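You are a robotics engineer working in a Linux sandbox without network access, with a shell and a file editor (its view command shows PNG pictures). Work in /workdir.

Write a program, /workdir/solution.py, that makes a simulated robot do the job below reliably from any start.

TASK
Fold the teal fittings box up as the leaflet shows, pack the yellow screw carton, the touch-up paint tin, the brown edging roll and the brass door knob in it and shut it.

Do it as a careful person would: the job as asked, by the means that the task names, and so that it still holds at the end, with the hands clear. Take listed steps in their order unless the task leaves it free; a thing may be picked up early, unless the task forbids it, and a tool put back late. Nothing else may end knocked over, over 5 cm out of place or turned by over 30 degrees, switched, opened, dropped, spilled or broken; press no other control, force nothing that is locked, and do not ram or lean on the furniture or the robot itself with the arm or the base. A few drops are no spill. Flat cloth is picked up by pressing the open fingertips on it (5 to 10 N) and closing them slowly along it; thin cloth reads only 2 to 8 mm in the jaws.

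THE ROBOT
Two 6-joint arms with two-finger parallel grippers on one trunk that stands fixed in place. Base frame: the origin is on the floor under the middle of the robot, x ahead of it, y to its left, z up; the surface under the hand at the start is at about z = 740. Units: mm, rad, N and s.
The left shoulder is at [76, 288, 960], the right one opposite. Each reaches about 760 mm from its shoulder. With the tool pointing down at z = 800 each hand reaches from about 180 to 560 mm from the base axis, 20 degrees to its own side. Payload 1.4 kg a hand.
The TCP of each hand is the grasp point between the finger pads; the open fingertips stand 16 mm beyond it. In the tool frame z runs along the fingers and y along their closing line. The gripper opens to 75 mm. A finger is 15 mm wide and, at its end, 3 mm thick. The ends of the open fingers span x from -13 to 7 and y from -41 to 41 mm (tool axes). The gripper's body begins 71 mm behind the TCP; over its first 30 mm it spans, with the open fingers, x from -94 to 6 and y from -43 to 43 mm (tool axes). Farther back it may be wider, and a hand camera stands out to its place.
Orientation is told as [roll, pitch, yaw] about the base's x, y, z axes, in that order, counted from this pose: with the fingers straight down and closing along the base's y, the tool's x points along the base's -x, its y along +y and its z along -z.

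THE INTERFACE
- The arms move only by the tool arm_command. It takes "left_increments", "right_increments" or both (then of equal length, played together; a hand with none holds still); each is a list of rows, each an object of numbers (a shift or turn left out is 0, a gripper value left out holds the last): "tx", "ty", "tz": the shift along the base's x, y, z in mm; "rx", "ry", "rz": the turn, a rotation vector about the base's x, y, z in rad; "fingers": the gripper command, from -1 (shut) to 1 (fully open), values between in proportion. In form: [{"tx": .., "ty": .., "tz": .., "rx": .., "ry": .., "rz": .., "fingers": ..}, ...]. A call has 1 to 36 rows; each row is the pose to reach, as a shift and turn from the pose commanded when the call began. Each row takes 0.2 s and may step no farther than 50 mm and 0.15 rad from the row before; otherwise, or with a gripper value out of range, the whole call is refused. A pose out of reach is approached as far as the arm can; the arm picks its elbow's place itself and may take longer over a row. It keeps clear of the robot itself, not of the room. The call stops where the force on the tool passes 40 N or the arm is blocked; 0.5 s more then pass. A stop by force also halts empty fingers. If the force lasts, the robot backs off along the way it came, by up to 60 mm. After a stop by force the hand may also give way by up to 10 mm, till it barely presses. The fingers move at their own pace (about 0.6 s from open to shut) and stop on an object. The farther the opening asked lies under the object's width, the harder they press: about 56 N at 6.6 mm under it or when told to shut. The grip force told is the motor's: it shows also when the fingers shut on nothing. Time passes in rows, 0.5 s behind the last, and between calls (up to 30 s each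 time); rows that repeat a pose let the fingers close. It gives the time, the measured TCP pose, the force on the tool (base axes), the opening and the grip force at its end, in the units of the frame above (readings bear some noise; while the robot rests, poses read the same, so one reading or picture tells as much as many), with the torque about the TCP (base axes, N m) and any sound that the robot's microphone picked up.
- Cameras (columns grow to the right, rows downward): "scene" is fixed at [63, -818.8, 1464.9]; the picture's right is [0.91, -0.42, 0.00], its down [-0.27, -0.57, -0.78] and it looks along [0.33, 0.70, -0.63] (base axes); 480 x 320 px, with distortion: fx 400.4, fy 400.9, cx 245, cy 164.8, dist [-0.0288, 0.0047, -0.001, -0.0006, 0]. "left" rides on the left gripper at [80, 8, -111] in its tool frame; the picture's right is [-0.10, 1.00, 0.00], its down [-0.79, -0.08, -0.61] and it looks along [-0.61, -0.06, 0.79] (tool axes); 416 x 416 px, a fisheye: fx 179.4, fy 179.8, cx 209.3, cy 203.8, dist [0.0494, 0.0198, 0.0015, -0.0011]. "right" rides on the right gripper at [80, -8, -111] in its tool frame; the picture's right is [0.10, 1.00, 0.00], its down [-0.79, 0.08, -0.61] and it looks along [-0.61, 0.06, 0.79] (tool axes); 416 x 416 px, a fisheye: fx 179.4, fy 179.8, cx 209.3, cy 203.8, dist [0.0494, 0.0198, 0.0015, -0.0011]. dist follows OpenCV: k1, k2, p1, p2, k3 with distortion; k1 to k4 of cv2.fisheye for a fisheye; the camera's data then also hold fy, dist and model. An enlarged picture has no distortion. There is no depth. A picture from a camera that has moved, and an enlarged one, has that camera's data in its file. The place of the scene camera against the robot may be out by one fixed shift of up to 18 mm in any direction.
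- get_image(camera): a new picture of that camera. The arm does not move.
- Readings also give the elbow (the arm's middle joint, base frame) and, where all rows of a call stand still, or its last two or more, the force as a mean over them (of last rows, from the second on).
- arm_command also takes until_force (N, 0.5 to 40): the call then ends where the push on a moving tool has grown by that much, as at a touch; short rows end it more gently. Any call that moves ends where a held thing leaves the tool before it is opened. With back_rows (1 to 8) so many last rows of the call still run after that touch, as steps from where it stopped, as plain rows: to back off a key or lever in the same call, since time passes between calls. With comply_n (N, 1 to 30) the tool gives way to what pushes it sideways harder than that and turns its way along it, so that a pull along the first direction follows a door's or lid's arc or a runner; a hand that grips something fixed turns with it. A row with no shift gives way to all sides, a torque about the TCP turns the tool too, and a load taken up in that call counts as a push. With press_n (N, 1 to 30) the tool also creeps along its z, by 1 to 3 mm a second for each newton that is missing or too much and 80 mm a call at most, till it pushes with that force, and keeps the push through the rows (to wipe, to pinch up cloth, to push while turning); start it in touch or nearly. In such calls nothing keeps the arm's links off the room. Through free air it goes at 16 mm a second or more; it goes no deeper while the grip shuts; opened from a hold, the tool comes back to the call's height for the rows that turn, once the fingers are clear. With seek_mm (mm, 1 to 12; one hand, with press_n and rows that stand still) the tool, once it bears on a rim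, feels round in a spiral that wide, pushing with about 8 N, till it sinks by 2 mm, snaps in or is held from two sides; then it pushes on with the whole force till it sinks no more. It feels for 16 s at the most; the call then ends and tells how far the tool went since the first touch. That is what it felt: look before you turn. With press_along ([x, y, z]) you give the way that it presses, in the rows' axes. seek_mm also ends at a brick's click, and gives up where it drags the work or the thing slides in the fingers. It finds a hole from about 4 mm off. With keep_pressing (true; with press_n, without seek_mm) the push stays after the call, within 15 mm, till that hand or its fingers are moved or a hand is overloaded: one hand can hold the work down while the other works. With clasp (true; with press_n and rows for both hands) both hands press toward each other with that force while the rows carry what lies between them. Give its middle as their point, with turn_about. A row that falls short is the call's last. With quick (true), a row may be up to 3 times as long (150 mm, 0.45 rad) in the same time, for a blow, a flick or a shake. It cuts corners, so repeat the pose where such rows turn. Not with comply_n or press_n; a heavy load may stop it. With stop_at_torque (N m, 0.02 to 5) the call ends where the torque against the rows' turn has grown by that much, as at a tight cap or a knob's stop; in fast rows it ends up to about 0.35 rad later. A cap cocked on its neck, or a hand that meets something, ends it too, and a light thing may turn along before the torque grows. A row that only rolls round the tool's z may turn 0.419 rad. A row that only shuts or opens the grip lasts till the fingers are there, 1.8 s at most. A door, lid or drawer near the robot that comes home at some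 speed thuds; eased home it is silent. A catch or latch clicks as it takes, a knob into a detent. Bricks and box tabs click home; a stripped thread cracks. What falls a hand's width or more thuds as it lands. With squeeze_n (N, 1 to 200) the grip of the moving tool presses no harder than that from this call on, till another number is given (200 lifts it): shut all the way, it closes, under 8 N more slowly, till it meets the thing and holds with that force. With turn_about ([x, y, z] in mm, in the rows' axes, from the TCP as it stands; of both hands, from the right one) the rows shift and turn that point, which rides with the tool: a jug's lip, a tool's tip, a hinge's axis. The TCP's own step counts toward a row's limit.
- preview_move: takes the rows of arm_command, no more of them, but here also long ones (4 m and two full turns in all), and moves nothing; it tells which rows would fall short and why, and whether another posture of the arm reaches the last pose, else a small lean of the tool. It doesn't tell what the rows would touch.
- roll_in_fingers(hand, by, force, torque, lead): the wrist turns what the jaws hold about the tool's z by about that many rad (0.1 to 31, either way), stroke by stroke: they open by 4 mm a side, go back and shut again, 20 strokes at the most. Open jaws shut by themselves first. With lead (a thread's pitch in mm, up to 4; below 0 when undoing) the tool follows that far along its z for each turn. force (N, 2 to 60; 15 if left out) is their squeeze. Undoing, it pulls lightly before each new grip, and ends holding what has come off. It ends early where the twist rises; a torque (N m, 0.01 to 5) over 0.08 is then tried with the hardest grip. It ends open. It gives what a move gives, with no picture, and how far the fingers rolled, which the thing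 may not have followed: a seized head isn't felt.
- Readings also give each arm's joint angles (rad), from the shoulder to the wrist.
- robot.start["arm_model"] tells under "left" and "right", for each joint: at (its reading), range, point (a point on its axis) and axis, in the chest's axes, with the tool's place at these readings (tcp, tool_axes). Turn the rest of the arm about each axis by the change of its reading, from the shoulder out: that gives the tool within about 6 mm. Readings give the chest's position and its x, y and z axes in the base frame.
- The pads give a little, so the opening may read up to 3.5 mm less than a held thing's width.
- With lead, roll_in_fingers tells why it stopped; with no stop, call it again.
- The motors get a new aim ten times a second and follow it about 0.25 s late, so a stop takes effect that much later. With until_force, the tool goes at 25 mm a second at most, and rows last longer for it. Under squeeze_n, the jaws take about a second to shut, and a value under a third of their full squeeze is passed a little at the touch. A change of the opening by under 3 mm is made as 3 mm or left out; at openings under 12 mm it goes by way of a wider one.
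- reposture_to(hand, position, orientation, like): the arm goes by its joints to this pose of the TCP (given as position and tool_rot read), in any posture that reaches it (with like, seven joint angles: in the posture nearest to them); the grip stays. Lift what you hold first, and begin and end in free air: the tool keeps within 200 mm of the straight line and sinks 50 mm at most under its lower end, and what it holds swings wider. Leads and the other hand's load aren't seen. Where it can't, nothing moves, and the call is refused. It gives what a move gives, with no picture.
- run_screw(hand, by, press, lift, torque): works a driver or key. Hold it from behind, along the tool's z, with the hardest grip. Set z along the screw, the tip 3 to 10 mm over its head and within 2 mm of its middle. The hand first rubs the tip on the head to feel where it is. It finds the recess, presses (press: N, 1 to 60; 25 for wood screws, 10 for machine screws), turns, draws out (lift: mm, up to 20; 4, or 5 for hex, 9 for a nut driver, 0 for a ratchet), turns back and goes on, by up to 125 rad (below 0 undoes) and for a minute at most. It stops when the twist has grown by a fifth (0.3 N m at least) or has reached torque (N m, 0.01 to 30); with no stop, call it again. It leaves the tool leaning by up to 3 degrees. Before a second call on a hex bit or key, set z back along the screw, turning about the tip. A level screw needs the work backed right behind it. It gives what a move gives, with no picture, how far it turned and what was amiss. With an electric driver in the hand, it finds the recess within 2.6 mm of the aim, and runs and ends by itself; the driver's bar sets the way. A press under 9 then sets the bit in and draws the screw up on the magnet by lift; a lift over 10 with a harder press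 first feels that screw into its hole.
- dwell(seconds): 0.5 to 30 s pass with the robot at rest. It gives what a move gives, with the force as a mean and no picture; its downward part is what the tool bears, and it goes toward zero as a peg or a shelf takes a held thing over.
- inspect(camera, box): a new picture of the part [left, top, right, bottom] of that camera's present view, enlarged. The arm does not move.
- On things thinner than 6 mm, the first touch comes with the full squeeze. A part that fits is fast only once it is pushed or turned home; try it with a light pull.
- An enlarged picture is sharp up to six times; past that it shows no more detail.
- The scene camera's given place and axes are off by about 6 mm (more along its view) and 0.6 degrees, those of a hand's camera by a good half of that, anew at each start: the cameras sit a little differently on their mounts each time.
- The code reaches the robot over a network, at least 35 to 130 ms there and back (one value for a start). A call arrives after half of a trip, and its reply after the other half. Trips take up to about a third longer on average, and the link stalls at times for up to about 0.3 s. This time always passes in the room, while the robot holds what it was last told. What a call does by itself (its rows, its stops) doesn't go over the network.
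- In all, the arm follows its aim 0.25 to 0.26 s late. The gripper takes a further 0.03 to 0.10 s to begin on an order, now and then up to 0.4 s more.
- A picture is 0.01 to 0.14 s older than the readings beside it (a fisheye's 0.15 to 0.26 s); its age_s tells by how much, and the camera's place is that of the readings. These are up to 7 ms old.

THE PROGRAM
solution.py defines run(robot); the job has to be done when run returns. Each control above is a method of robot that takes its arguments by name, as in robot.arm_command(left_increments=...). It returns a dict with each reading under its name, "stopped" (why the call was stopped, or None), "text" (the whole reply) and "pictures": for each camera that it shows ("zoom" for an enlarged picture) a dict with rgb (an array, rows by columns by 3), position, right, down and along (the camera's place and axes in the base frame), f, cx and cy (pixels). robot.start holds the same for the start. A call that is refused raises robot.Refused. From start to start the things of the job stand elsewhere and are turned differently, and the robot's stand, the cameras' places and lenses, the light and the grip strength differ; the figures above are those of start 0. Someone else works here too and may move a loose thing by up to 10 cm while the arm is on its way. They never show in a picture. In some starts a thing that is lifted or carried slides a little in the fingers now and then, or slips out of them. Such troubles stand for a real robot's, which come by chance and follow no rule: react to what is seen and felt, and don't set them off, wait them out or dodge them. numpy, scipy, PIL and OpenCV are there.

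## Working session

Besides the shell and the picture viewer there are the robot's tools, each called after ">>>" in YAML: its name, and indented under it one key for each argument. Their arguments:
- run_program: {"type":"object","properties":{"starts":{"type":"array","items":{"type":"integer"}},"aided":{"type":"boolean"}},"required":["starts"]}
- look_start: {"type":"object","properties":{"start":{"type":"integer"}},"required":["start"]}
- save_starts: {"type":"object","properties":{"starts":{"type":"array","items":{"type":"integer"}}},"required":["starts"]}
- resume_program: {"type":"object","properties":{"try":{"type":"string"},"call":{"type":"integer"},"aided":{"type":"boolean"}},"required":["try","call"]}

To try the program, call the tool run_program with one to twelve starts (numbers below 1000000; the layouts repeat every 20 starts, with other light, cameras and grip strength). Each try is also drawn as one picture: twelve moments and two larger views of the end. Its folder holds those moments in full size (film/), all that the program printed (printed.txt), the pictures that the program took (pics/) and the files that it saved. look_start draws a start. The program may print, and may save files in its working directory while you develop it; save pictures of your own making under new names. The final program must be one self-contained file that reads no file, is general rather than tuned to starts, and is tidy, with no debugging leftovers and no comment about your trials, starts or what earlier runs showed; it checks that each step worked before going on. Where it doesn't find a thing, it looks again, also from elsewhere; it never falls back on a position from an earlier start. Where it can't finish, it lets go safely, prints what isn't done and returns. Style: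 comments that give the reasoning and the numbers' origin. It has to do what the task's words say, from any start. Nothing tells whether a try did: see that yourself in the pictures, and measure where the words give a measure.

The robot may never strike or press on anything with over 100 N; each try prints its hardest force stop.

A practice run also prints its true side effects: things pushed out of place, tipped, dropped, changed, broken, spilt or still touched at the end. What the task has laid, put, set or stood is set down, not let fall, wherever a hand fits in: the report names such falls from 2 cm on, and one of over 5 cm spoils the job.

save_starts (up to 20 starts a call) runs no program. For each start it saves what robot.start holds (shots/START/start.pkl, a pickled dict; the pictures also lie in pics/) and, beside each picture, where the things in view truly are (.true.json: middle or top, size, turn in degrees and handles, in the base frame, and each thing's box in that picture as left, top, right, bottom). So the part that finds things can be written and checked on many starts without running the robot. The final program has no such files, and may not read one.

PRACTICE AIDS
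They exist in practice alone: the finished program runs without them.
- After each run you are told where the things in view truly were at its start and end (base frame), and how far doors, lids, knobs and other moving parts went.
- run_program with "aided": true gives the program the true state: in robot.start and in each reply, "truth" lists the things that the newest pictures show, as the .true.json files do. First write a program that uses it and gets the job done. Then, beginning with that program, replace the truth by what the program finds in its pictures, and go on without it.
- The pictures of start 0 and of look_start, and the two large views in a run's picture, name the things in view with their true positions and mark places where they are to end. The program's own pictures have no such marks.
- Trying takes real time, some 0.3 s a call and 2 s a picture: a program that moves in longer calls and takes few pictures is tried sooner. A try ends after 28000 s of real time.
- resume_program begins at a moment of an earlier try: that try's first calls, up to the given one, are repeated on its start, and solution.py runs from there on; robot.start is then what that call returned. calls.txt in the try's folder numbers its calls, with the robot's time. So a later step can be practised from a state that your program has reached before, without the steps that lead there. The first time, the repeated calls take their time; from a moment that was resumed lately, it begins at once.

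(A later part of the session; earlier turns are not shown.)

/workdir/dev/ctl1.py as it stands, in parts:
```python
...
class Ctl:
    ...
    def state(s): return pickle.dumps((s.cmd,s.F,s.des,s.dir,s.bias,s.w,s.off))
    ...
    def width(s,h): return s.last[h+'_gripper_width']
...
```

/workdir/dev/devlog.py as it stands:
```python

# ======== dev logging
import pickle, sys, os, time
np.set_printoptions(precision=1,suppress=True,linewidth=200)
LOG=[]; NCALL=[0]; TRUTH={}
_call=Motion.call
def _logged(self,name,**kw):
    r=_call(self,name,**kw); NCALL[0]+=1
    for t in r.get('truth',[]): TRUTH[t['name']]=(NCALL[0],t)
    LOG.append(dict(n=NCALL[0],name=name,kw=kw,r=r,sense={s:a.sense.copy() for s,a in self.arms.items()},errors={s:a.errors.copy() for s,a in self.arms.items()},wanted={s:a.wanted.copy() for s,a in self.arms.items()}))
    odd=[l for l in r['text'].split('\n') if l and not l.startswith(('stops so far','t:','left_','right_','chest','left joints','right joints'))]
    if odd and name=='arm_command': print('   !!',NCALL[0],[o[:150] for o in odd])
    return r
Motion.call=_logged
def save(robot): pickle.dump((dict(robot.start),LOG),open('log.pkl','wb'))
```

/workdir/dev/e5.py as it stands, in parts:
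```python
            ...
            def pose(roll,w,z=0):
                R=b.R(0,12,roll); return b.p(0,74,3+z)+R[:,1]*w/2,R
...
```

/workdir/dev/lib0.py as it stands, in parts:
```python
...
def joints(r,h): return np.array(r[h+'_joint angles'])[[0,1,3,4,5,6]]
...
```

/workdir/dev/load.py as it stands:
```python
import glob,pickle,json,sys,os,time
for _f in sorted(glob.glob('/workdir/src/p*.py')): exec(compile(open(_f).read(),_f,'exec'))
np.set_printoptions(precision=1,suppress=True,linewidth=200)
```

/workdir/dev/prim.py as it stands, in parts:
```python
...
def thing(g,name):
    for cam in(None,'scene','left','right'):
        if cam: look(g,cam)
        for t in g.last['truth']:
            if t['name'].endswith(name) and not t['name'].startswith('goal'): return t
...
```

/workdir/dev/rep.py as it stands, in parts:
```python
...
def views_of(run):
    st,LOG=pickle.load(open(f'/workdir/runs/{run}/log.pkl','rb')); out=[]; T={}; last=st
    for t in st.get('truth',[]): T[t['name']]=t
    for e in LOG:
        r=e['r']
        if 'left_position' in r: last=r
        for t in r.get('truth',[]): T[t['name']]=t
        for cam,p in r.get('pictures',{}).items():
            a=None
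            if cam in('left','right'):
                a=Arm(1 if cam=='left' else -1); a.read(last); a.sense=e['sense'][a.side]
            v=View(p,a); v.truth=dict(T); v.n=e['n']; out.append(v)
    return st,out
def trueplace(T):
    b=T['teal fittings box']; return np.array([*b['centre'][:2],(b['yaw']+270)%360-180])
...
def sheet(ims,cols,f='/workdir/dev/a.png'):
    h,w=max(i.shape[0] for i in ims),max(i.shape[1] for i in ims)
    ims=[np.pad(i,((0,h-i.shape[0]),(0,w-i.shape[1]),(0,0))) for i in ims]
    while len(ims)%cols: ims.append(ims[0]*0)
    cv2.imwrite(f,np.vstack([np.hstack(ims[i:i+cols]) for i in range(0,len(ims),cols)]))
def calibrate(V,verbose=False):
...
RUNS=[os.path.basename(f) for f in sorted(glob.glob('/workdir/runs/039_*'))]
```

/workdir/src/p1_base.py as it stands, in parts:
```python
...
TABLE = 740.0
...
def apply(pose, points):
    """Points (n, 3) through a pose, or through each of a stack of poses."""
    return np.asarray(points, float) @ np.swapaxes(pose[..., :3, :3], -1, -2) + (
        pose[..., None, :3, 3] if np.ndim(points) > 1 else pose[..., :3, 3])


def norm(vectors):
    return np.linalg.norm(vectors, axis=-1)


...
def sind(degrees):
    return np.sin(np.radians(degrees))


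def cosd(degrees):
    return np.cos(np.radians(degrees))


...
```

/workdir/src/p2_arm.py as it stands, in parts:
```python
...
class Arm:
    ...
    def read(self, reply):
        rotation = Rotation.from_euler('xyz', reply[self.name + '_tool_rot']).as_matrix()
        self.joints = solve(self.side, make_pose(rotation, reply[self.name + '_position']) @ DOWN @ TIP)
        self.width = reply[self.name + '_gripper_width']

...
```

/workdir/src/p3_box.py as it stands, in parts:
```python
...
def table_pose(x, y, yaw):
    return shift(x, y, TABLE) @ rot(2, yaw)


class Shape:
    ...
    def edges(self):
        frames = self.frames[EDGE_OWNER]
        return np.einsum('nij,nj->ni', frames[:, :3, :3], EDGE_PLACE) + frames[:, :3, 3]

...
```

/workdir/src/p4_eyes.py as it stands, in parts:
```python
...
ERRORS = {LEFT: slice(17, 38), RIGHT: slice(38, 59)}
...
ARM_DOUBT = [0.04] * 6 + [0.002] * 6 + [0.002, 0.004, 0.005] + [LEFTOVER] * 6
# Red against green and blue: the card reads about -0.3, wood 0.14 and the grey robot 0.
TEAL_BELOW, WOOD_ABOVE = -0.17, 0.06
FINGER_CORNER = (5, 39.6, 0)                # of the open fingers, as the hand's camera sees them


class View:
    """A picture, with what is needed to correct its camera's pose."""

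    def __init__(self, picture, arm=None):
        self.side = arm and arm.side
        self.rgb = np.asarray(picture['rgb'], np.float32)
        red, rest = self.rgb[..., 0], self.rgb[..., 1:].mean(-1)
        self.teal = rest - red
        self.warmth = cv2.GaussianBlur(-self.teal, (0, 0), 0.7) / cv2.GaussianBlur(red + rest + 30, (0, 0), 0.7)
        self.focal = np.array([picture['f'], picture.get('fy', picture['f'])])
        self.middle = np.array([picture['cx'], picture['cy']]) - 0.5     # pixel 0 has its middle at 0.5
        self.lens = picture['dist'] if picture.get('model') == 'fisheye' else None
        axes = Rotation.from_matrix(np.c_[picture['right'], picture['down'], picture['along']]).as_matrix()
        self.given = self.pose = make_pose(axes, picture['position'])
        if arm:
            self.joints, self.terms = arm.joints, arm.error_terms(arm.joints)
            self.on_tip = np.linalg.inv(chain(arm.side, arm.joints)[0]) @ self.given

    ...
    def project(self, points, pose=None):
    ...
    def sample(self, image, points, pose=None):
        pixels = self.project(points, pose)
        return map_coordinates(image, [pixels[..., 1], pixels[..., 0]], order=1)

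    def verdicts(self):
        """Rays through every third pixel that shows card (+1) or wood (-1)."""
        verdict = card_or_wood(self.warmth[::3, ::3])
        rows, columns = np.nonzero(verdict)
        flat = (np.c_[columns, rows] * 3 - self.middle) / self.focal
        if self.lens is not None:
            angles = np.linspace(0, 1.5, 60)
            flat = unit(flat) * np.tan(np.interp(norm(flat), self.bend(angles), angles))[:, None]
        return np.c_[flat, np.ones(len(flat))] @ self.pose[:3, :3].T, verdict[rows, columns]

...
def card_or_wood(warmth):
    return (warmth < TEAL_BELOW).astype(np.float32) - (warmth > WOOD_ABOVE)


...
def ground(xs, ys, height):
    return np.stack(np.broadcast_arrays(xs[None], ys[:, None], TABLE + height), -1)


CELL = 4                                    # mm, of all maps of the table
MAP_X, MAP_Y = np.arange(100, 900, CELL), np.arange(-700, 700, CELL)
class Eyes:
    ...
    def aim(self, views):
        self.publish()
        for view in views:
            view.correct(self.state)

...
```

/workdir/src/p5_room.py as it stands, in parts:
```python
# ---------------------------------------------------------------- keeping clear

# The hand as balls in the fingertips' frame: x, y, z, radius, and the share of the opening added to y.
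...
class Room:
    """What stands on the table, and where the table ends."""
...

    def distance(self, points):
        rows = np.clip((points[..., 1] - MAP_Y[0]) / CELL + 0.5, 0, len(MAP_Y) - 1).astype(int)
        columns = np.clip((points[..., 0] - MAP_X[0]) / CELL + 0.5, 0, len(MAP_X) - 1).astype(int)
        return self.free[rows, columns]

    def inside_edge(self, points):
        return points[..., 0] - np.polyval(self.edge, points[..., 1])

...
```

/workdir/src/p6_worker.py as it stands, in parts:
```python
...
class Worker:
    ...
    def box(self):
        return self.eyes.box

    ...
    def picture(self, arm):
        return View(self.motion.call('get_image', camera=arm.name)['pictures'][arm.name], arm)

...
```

```bash
cd /workdir; python3 - <<'E'
s=open('src/p4_eyes.py').read()
s=s.replace('''# Red against green and blue: the card reads about -0.3, wood 0.14 and the grey robot 0.
TEAL_BELOW, WOOD_ABOVE = -0.17, 0.06
''','''WOOD = np.array([130, 103, 85])             # the table's colour in neutral light
# Warmth is red against green and blue: the card reads about -0.3, wood 0.14 and the grey robot 0.
TEAL_BELOW, WOOD_ABOVE = -0.17, 0.07
''')
s=s.replace('''class View:
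    """A picture, with what is needed to correct its camera's pose."""

    def __init__(self, picture, arm=None):
        self.side = arm and arm.side
        self.rgb = np.asarray(picture['rgb'], np.float32)
        red, rest = self.rgb[..., 0], self.rgb[..., 1:].mean(-1)
        self.teal = rest - red
        self.warmth = cv2.GaussianBlur(-self.teal, (0, 0), 0.7) / cv2.GaussianBlur(red + rest + 30, (0, 0), 0.7)
''','''def warmth_of(rgb):
    red, rest = rgb[..., 0], rgb[..., 1:].mean(-1)
    return (red - rest) / (red + rest + 30)


def white_balance(picture):
    """Gains that undo a camera's colour cast; most of what is warm in a picture is the table."""
    rgb = cv2.blur(np.asarray(picture['rgb'], np.float32), (5, 5))
    wood = rgb[(warmth_of(rgb) > 0.06) & (rgb[..., 0] > 70)]
    return (WOOD / np.median(wood, 0) if len(wood) > 1000 else np.ones(3)).astype(np.float32)


class View:
    """A picture, with what is needed to correct its camera's pose."""

    def __init__(self, picture, gains, arm=None):
        self.side = arm and arm.side
        self.rgb = np.asarray(picture['rgb'], np.float32) * gains
        self.teal = self.rgb[..., 1:].mean(-1) - self.rgb[..., 0]
        self.warmth = warmth_of(cv2.GaussianBlur(self.rgb, (0, 0), 0.7))
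''')
s=s.replace('''    def verdicts(self):''','''    def in_sight(self, points):
        """Within the lens's circle, and not behind the hand's own gripper."""
        x, y = np.moveaxis((self.project(points) - self.middle) / self.focal, -1, 0)
        return (np.hypot(x, y) < 1.12) & ((y < -0.15) | (abs(x) > 0.75) | ((y < 0.3) & (abs(x) < 0.17)))

    def verdicts(self):''')
open('src/p4_eyes.py','w').write(s)

s=open('src/p5_room.py').read()
s=s.replace('''# ---------------------------------------------------------------- keeping clear
''','''# ---------------------------------------------------------------- the things to pack

def yellowness(view):
    return np.clip(((view.rgb[..., 1] - view.rgb[..., 2]) / (view.rgb.sum(-1) + 30) - 0.08) / 0.08, 0, 1)


def tealness(view):
    return np.clip(-view.warmth / 0.15, 0, 1)


def brownness(view):
    red, green, _ = np.moveaxis(cv2.GaussianBlur(view.rgb, (0, 0), 0.7), -1, 0)
    return np.clip(((red - green) / (red + green + 1) - 0.12) / 0.06, 0, 1)


# Seen by its colour: the face at a height, its half-sizes (one if round), a hole in it, and how far
# down the colour goes on.  Gripped across a width.
Thing = namedtuple('Thing', 'colour height half hole skirt width')
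THINGS = {
    'screw carton': Thing(yellowness, 24, (31, 21), 0, 24, 42),
    'paint tin': Thing(tealness, 30, (21,), 0, 4, 42),
    'edging roll': Thing(brownness, 22, (27,), 13, 22, 54),
    'door knob': Thing(yellowness, 19, (16,), 0, 4, 32),
}


def thing_pattern(thing, yaw, drift, cell):
    """Weights that give the mean colour on the thing less the mean around it; drift is where its foot appears."""
    around = np.arange(-60, 61, cell)
    inside = np.zeros((len(around),) * 2, np.float32)
    for part in np.linspace(0, thing.skirt / thing.height, 6):
        x, y = around[None] - part * drift[0], around[:, None] - part * drift[1]
        if len(thing.half) == 1:
            depth = thing.half[0] - np.hypot(x, y)
        else:
            depth = np.minimum(thing.half[0] - abs(x * cosd(yaw) + y * sind(yaw)),
                               thing.half[1] - abs(y * cosd(yaw) - x * sind(yaw)))
        inside = np.maximum(inside, np.clip(depth / cell + 0.5, 0, 1))
    rim = cv2.dilate(inside, cv2.getStructuringElement(cv2.MORPH_ELLIPSE, (2 * (10 // cell) + 1,) * 2)) - inside
    inside *= np.hypot(around[None], around[:, None]) >= thing.hole
    return (inside / inside.sum() - rim / rim.sum()).astype(np.float32)


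def best_match(seen, thing, xs, ys, yaws, drift=(0, 0), allowed=True):
    yaws = yaws if len(thing.half) > 1 else [0]
    scores = np.array([cv2.filter2D(seen.astype(np.float32), -1, thing_pattern(thing, yaw, drift, xs[1] - xs[0]))
                       for yaw in yaws]) * allowed
    turn, row, column = np.unravel_index(scores.argmax(), scores.shape)
    return np.array([xs[column], ys[row], yaws[turn]], float), scores.max()


def spot_thing(thing, views, allowed):
    """The best place for the thing on the whole table; steep, near views count most."""
    points = ground(MAP_X, MAP_Y, thing.height)
    weights = np.array([view.in_sight(points) * (view.eye[2] - TABLE) ** 2 / norm(points - view.eye) ** 4 for view in views])
    seen = np.array([view.sample(thing.colour(view), points) for view in views])
    return best_match((seen * weights).sum(0) / (weights.sum(0) + 1e-8), thing, MAP_X, MAP_Y, np.arange(0, 180, 15),
                      allowed=allowed)


def pinpoint_thing(thing, view, near, floor=0):
    """The thing's place within 25 mm of where it is thought to be, from one close picture."""
    around = np.arange(-85, 86)
    xs, ys = near[0] + around, near[1] + around
    seen = view.sample(thing.colour(view), ground(xs, ys, floor + thing.height))
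    drift = (view.eye[:2] - near[:2]) * thing.height / (view.eye[2] - TABLE - floor)
    allowed = np.hypot(around[None], around[:, None]) < 25
    place, _ = best_match(seen, thing, xs, ys, np.arange(0, 180, 12), drift, allowed)
    return best_match(seen, thing, xs, ys, place[2] + np.arange(-8, 9, 2), drift, allowed)


# ---------------------------------------------------------------- keeping clear
''')
s=s.replace('''    def distance(self, points):''','''    def chart(self, views, box):
        """Table is what shows as wood from several sides; what never does, beyond the near edge, stands on it."""
        points = ground(MAP_X, MAP_Y, 0)
        seen = np.array([card_or_wood(view.sample(view.warmth, points)) for view in views])
        sight = np.array([view.in_sight(points) for view in views])
        wood = ((seen > 0) & sight).sum(0) >= np.maximum(0.4 * sight.sum(0), 1)
        blank = np.isfinite(box.depth(np.array([400, 0, 1e5]), points.reshape(-1, 3) - [400, 0, 1e5]))
        table = cv2.morphologyEx((wood | blank.reshape(wood.shape)).astype(np.uint8), cv2.MORPH_OPEN, np.ones((5, 5)))
        rows = abs(MAP_Y) < 450
        ys, xs = MAP_Y[rows], MAP_X[table[rows].argmax(1)]
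        slope = np.median((xs[100:] - xs[:-100]) / (100 * CELL))
        self.edge = slope, np.median(xs - slope * ys)
        # Patches narrower than 60 mm are the things to pack, their shadows and the table's joints.
        taken = ((table == 0) & (self.inside_edge(points) > 120)).astype(np.uint8)
        self.free = CELL * distance_transform_edt(cv2.morphologyEx(taken, cv2.MORPH_OPEN, np.ones((15, 15))) == 0)

    def distance(self, points):''')
open('src/p5_room.py','w').write(s)
s=open('dev/rep.py').read()
s=s.replace("v=View(p,a)","v=View(p,white_balance(st['pictures'][cam.replace('zoom','scene')]),a)")
open('dev/rep.py','w').write(s)
E
cat > dev/v1.py <<'E'
exec(open('dev/rep.py').read())
ims=[];D={}
FULL=dict(zip(THINGS,('yellow screw carton','touch-up paint tin','brown edging roll','brass door knob')))
for run in RUNS:
    st,V=views_of(run); E=calibrate(V)
    for s in(1,-1): E.state[ERRORS[s]][-6:]=0
    E.aim(V); D[run]=(V,E)
    H=[v for i,v in enumerate(V[:24]) if i%12<5]
    R=Room(); R.chart(H,E.box); G=ground(MAP_X,MAP_Y,0)
    im=np.dstack([(R.free==0)*255,np.clip(R.free,0,200)*(R.inside_edge(G)>0),R.free*0]).astype(np.uint8)
    for p in E.box.edges(): im[int((p[1]+700)/4),int(max(p[0]-100,0)/4)]=255
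    T=V[-1].truth; o=[]; tp=trueplace(T); X=table_pose(*E.box.place)@np.linalg.inv(table_pose(*tp))
    allowed=(R.free>25)&(R.inside_edge(G)>0)
    for n,t in THINGS.items():
        p,sc=spot_thing(t,H,allowed); c=apply(X,T[FULL[n]]['centre']); allowed=allowed&(norm(G[...,:2]-p[:2])>45)
        cv2.circle(im,(int((p[0]-100)/4),int((p[1]+700)/4)),5,(0,0,255),-1)
        v=min([v for v in V[:24] if v.in_sight(c)],key=lambda v:norm(v.eye-c)); p2,s2=pinpoint_thing(t,v,p)
        o+=[n[-4:],p[:2]-c[:2],round(float(sc),2),p2[:2]-c[:2],round(float(s2),2),round((p2[2]-T[FULL[n]]['yaw']-E.box.place[2]+tp[2]+90)%180-90) if 'cart' in n else '','|']
    print(run[9:],np.round(R.edge,2).tolist(),*o)
    ims.append(np.ascontiguousarray(im.transpose(1,0,2)[::-1,::-1]))
pickle.dump(D,open('/tmp/D.pkl','wb'))
sheet(ims,4)
E
python3 dev/v1.py
```

```text
Traceback (most recent call last):
  File "/workdir/dev/v1.py", line 17, in <module>
    v=min([v for v in V[:24] if v.in_sight(c)],key=lambda v:norm(v.eye-c)); p2,s2=pinpoint_thing(t,v,p)
                                                                                  ~~~~~~~~~~~~~~^^^^^^^
  File "/workdir/src/p5_room.py", line 68, in pinpoint_thing
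    place, _ = best_match(seen, thing, xs, ys, np.arange(0, 180, 12), drift, allowed)
               ~~~~~~~~~~^^^^^^^^^^^^^^^^^^^^^^^^^^^^^^^^^^^^^^^^^^^^^^^^^^^^^^^^^^^^
  File "/workdir/src/p5_room.py", line 46, in best_match
    scores = np.array([cv2.filter2D(seen.astype(np.float32), -1, thing_pattern(thing, yaw, drift, xs[1] - xs[0]))
                                                                 ~~~~~~~~~~~~~^^^^^^^^^^^^^^^^^^^^^^^^^^^^^^^^^^
  File "/workdir/src/p5_room.py", line 39, in thing_pattern
    rim = cv2.dilate(inside, cv2.getStructuringElement(cv2.MORPH_ELLIPSE, (2 * (10 // cell) + 1,) * 2)) - inside
                             ~~~~~~~~~~~~~~~~~~~~~~~~~^^^^^^^^^^^^^^^^^^^^^^^^^^^^^^^^^^^^^^^^^^^^^^^^
TypeError: Can't parse 'ksize'. Sequence item with index 0 has a wrong type
```

```bash
cd /workdir && ls src dev && cat src/build.sh && cat src/p1_base.py src/p2_arm.py
```

```text
dev:
D.pkl
a.png
b.png
ctl0.py
ctl1.py
devlog.py
dry.py
e1.py
e2.py
e3.py
e4.py
e5.py
e6.py
e7.py
e8.py
e9.py
e9b.py
fake.py
geo.py
kin0.py
last.py
lg.py
lib0.py
load.py
m_left.png
m_right.png
m_scene.png
mk.sh
model.py
mont.py
prim.py
r1.py
r2.py
r3.py
rep.py
s1.py
summ.py
t1.py
t10.py
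t2.py
t3.py
t4.py
t5.py
t6.py
t7.py
t8.py
t9.py
v1.py
vis0.py

src:
build.sh
p1_base.py
p2_arm.py
p3_box.py
p4_eyes.py
p5_room.py
p6_worker.py
# sh src/build.sh [dev tail]
cd /workdir; cat src/p*.py > solution.py; [ -n "$1" ] && cat dev/devlog.py dev/$1.py >> solution.py; true
"""Fold a mailer box from its flat blank, pack four things in it and shut it.

The arms are soft and read their pose a few degrees wrong, so one Kalman filter
tracks the box, each of its creases and the errors of the arms and cameras from
the card's edges in the pictures.  Every move is written in the box's own frame;
a clearance test picks the hand and the lean for it, or has the box moved first.
Every step is looked at afterwards and done again if it did not take.

Units: mm, N, s and degrees (joints: rad).  Poses are 4 x 4 matrices; a hand's
pose is that of the point between its fingertips.
"""
import itertools
from collections import namedtuple

import cv2
import numpy as np
from scipy.ndimage import distance_transform_edt, gaussian_filter1d, map_coordinates
from scipy.spatial.transform import Rotation

TABLE = 740.0
LEFT, RIGHT = 1, -1
SIDE_NAME = {LEFT: 'left', RIGHT: 'right'}


class Trouble(Exception):
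    """A step went wrong; back off, look again and have another go."""


class GiveUp(Exception):
    """A step keeps going wrong."""


# ---------------------------------------------------------------- geometry

def rot(axis, degrees):
    """Turn about x, y or z (axis 0, 1, 2); an array of angles gives a stack."""
    angle = np.radians(degrees)
    pose = np.zeros(np.shape(angle) + (4, 4)) + np.eye(4)
    i, j = (axis + 1) % 3, (axis + 2) % 3
    pose[..., i, i] = pose[..., j, j] = np.cos(angle)
    pose[..., j, i] = np.sin(angle)
    pose[..., i, j] = -np.sin(angle)
    return pose


def shift(x, y, z):
    offset = np.stack(np.broadcast_arrays(x, y, z), -1)
    pose = np.zeros(offset.shape[:-1] + (4, 4)) + np.eye(4)
    pose[..., :3, 3] = offset
    return pose


def make_pose(rotation, position):
    pose = shift(*position)
    pose[:3, :3] = rotation
    return pose


def apply(pose, points):
    """Points (n, 3) through a pose, or through each of a stack of poses."""
    return np.asarray(points, float) @ np.swapaxes(pose[..., :3, :3], -1, -2) + (
        pose[..., None, :3, 3] if np.ndim(points) > 1 else pose[..., :3, 3])


def norm(vectors):
    return np.linalg.norm(vectors, axis=-1)


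def unit(vectors):
    return vectors / (norm(vectors)[..., None] + 1e-9)


def difference(start, end):
    """Shift and rotation vector, both in the base's axes, from one pose to another."""
    return end[:3, 3] - start[:3, 3], Rotation.from_matrix(end[:3, :3] @ start[:3, :3].T).as_rotvec()


def blend(start, end, part):
    slide, turn = difference(start, end)
    return make_pose(Rotation.from_rotvec(turn * part).as_matrix() @ start[:3, :3], start[:3, 3] + slide * part)


def sweep(start, end, step):
    return np.linspace(start, end, int(abs(end - start) / step) + 2)


def sind(degrees):
    return np.sin(np.radians(degrees))


def cosd(degrees):
    return np.cos(np.radians(degrees))


DOWN = rot(1, 180)
TIP = shift(0, 0, 16)                       # the fingertips, from the TCP
TCP = np.linalg.inv(TIP)


def pointing(heading=0, tilt=0, roll=0):
    """Fingers down, their sloped edge facing the heading and the camera behind.

    The tips lean toward the heading by tilt and to its left by roll."""
    return rot(2, heading) @ rot(0, roll) @ rot(1, -np.asarray(tilt)) @ DOWN


# ---------------------------------------------------------------- the arms

# The arm's model (robot.start["arm_model"]) as links and axes, from the foot out.
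LINKS = [shift(60, 0, 960), shift(20, 0, 0), shift(0, 0, 264) @ rot(1, -90),
         shift(245, 0, 60) @ rot(1, 90), shift(0, 0, -74), np.eye(4)]
FLANGE = shift(-44, 0, -166.3) @ DOWN @ TIP
AXES = [2, 1, 1, 1, 0, 2]
FOOT = 300
# The joints' ranges; the elbow is also kept from going straight and from folding onto itself.
JOINT_LOW = np.array([-2.58, -1.53, 0.45, -4.67, -1.53, -2.05])
JOINT_HIGH = np.array([2.58, 2.05, 2.88, -1.61, 1.53, 2.05])
# Measured on the arm: how far each joint trails its command through friction (rad),
# how stiff it is (N m / rad), and the rough masses (kg) that sag the links.
FRICTION = np.array([3.8, 16, 9.5, 11.5, 9.5, 8]) / 1000
STIFFNESS = np.array([80, 80, 80, 20, 10, 10])
MASSES = np.array([1.24, 0.85, 0.46, 0.35, 0.7])
NO_PUSH = (0, 0, 0)

# A way-point: the pose, the opening (None keeps it, 0 grips) and the force to exert.
Way = namedtuple('Way', 'pose gap push', defaults=(None, NO_PUSH))


def chain(side, joints):
    """Fingertip pose, and a point on and the direction of each joint's axis."""
    pose, points, axes = shift(0, FOOT * side, 0), [], []
    for i, (link, axis) in enumerate(zip(LINKS, AXES)):
        pose = pose @ link @ rot(axis, np.degrees(joints[..., i]))
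        points.append(pose[..., :3, 3])
        axes.append(pose[..., :3, axis])
    return pose @ FLANGE, np.stack(points, -2), np.stack(axes, -2)


def solve(side, pose):
    """Joint angles for fingertip poses, elbow up; out of reach the elbow passes its limit."""
    wrist = pose @ np.linalg.inv(FLANGE)
    x, y, z = np.moveaxis(wrist[..., :3, 3] - [60, FOOT * side, 960], -1, 0)
    swing = np.arctan2(y, x)
    local = rot(2, -np.degrees(swing)) @ wrist
    pitch = np.arctan2(local[..., 0, 2], local[..., 2, 2])
    roll = np.arcsin(np.clip(-local[..., 1, 2], -1, 1))
    spin = np.arctan2(local[..., 1, 0], local[..., 1, 1])
    x, z = np.hypot(x, y) - 20 + 74 * np.sin(pitch), z + 74 * np.cos(pitch)
    upper, fore, span = 264, np.hypot(245, 60), np.hypot(x, z)
    cosine = (upper ** 2 + span ** 2 - fore ** 2) / (2 * upper * span)
    shoulder = np.arctan2(x, z) - np.arccos(np.clip(cosine, -1, 1))
    elbow = np.arctan2(x - upper * np.sin(shoulder), z - upper * np.cos(shoulder)) - shoulder + np.arctan2(60, 245)
    too_far = np.maximum(span - upper - fore, 0)
    return np.stack([swing, shoulder, elbow - too_far / 100, pitch - shoulder - elbow, roll, spin], -1)


def sag_torques(side, joints):
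    """What the arm's own weight puts on each joint (N m)."""
    tip, points, axes = chain(side, joints)
    centres = np.array([points[1:3].mean(0), points[2:4].mean(0), points[3:5].mean(0), points[4],
                        apply(tip, [-44, 0, -116])])
    return np.array([np.cross(centres[max(j - 1, 0):] - points[j], [0, 0, -9.81]) @ axes[j] @ MASSES[max(j - 1, 0):]
                     for j in range(6)]) / 1000


class Arm:
    """One arm.  Its joints truly stand at their reading plus an error that Eyes estimates."""

    def __init__(self, side):
        self.side, self.name = side, SIDE_NAME[side]
        self.errors = np.zeros(21)          # see error_terms
        self.gap = 75.0
        self.push = np.zeros(3)
        self.sense = np.zeros(6)            # which way each joint last turned, -1 to 1
        self.bias = np.zeros(6)             # what settling has added to the commands
        self.in_step = False                # whether the commanded pose is known exactly
        self.joints = self.wanted = self.command = self.width = None

    def read(self, reply):
        rotation = Rotation.from_euler('xyz', reply[self.name + '_tool_rot']).as_matrix()
        self.joints = solve(self.side, make_pose(rotation, reply[self.name + '_position']) @ DOWN @ TIP)
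        self.width = reply[self.name + '_gripper_width']

    def restart(self):
        """After a stop the robot goes on from about where it stands."""
        self.wanted, self.command = self.joints, chain(self.side, self.joints)[0]
        self.push, self.bias, self.in_step = np.zeros(3), np.zeros(6), False

    def error_terms(self, joints):
        """Joint errors per unit of: 6 offsets, 6 backlashes, 3 flexes and 6 leftovers at this pose."""
        return np.hstack([np.eye(6), np.diag(self.sense), np.diag(sag_torques(self.side, joints))[:, 2:5], np.eye(6)])

    def true_joints(self, joints):
        return joints + self.error_terms(joints) @ self.errors

    def tip(self):
        return chain(self.side, self.true_joints(self.joints))[0]

    def aim(self):
        return chain(self.side, self.true_joints(self.wanted))[0]

    def lag(self):
        return self.tip()[:3, 3] - self.aim()[:3, 3]

    def steer(self, pose, push):
        """The pose to command so that the fingertips come to this one and exert this force."""
        true = solve(self.side, pose)
        if min((true - JOINT_LOW).min(), (JOINT_HIGH - true).min()) < -0.1:
            raise Trouble(f'the {self.name} hand cannot reach there')
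        joints = true - self.error_terms(true) @ self.errors
        self.sense = np.clip(self.sense + (joints - self.wanted) / 0.0015, -1, 1)
        self.wanted = joints
        tip, points, axes = chain(self.side, joints)
        torque = np.cross(axes, tip[:3, 3] - points) @ push / 1000
        command = joints + FRICTION * self.sense + self.bias + torque / STIFFNESS
        return chain(self.side, np.clip(command, JOINT_LOW, JOINT_HIGH))[0]


class Motion:
    """Turns way-points into the robot's rows."""

    def __init__(self, robot):
        self.robot = robot
        self.arms = {side: Arm(side) for side in (LEFT, RIGHT)}
        self.clicks = 0
        self.note(robot.start)
        for arm in self.arms.values():
            arm.restart()
            arm.gap = arm.width

    def note(self, reply):
        for arm in self.arms.values():
            arm.read(reply)
        self.clicks += reply['text'].count('click')

    def call(self, name, **arguments):
        try:
            reply = getattr(self.robot, name)(**arguments)
        except self.robot.Refused as refusal:
            raise Trouble(f'{name} was refused: {refusal}') from None
        if 'left_position' in reply:
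            self.note(reply)
        return reply

    def get_in_step(self, arm):
        """Rows count from the commanded pose, which only reposture_to sets outright."""
        tcp = chain(arm.side, arm.wanted)[0] @ TCP @ DOWN
        self.call('reposture_to', hand=arm.name, position=tcp[:3, 3].tolist(),
                  orientation=Rotation.from_matrix(tcp[:3, :3]).as_euler('xyz').tolist())
        arm.command, arm.in_step = chain(arm.side, arm.wanted)[0], True

    def move(self, plan, step=25, turn=6, hold=0, squeeze=None):
        """Run the way-points of one or both arms, in rows of at most step mm, turn degrees and 4 N."""
        plan = {arm: [ways] if isinstance(ways, Way) else ways for arm, ways in plan.items()}
        last = {arm: arm.aim() for arm in plan}
        rows = []
        for i in range(max(map(len, plan.values()))):
            goals = {arm: ways[min(i, len(ways) - 1)] for arm, ways in plan.items()}
            count = 1
            for arm, way in goals.items():
                slide, twist = difference(last[arm], way.pose)
                count = max(count, norm(slide) / step, np.degrees(norm(twist)) / turn, norm(way.push - arm.push) / 4)
            count = int(np.ceil(count - 1e-6))
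            for left in range(count, 0, -1):
                row = {}
                for arm, way in goals.items():
                    last[arm] = blend(last[arm], way.pose, 1 / left)
                    arm.push = arm.push + (way.push - arm.push) / left
                    if way.gap is not None:
                        arm.gap = way.gap and arm.gap + (way.gap - arm.gap) / left
                    row[arm] = arm.steer(last[arm], arm.push), None if way.gap is None else arm.gap
                rows.append(row)
        self.send(rows + rows[-1:] * hold, squeeze)

    def send(self, rows, squeeze=None):
        # Friction and force terms lengthen some rows; split those that near the robot's limits.
        queue, last = [], {arm: arm.command for arm in rows[0]}
        for row in rows:
            steps = [difference(last[arm] @ TCP, pose @ TCP) for arm, (pose, _) in row.items()]
            count = 1 + int(max(max(norm(slide) / 46, norm(twist) / 0.14) for slide, twist in steps))
            queue += [{arm: (blend(last[arm], pose, (k + 1) / count), gap) for arm, (pose, gap) in row.items()}
                      for k in range(count)]
            last = {arm: pose for arm, (pose, _) in row.items()}
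        for first in range(0, len(queue), 36):
            arguments = {} if squeeze is None else {'squeeze_n': squeeze}
            for arm in last:
                increments = arguments[arm.name + '_increments'] = []
                for row in queue[first:first + 36]:
                    pose, gap = row[arm]
                    values = np.concatenate(difference(arm.command @ TCP, pose @ TCP)).tolist()
                    increments.append(dict(zip(('tx', 'ty', 'tz', 'rx', 'ry', 'rz'), values)))
                    if gap is not None:
                        increments[-1]['fingers'] = float(np.clip(gap / 37.5 - 1, -1, 1))
                arm.command = pose
            reply = self.call('arm_command', **arguments)
            if reply['stopped'] or 'out of reach' in reply['text']:
                raise Trouble(reply['stopped'] or 'a pose was out of reach')

    def settle(self, arm, within=1.2):
        """Creep up on the aim by what the readings say is missing."""
        for _ in range(3):
            if norm(arm.lag()) < within:
                return
            missing = arm.wanted - arm.joints
            missing[abs(missing) < 0.001] = 0
            sense = np.where(missing, np.sign(missing), arm.sense)
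            command = solve(arm.side, arm.command) + missing + 0.85 * FRICTION * (sense - arm.sense)
            arm.sense, arm.bias = sense, np.clip(command - arm.wanted - FRICTION * sense, -0.02, 0.02)
            self.send([{arm: (chain(arm.side, command)[0], None)}])
```

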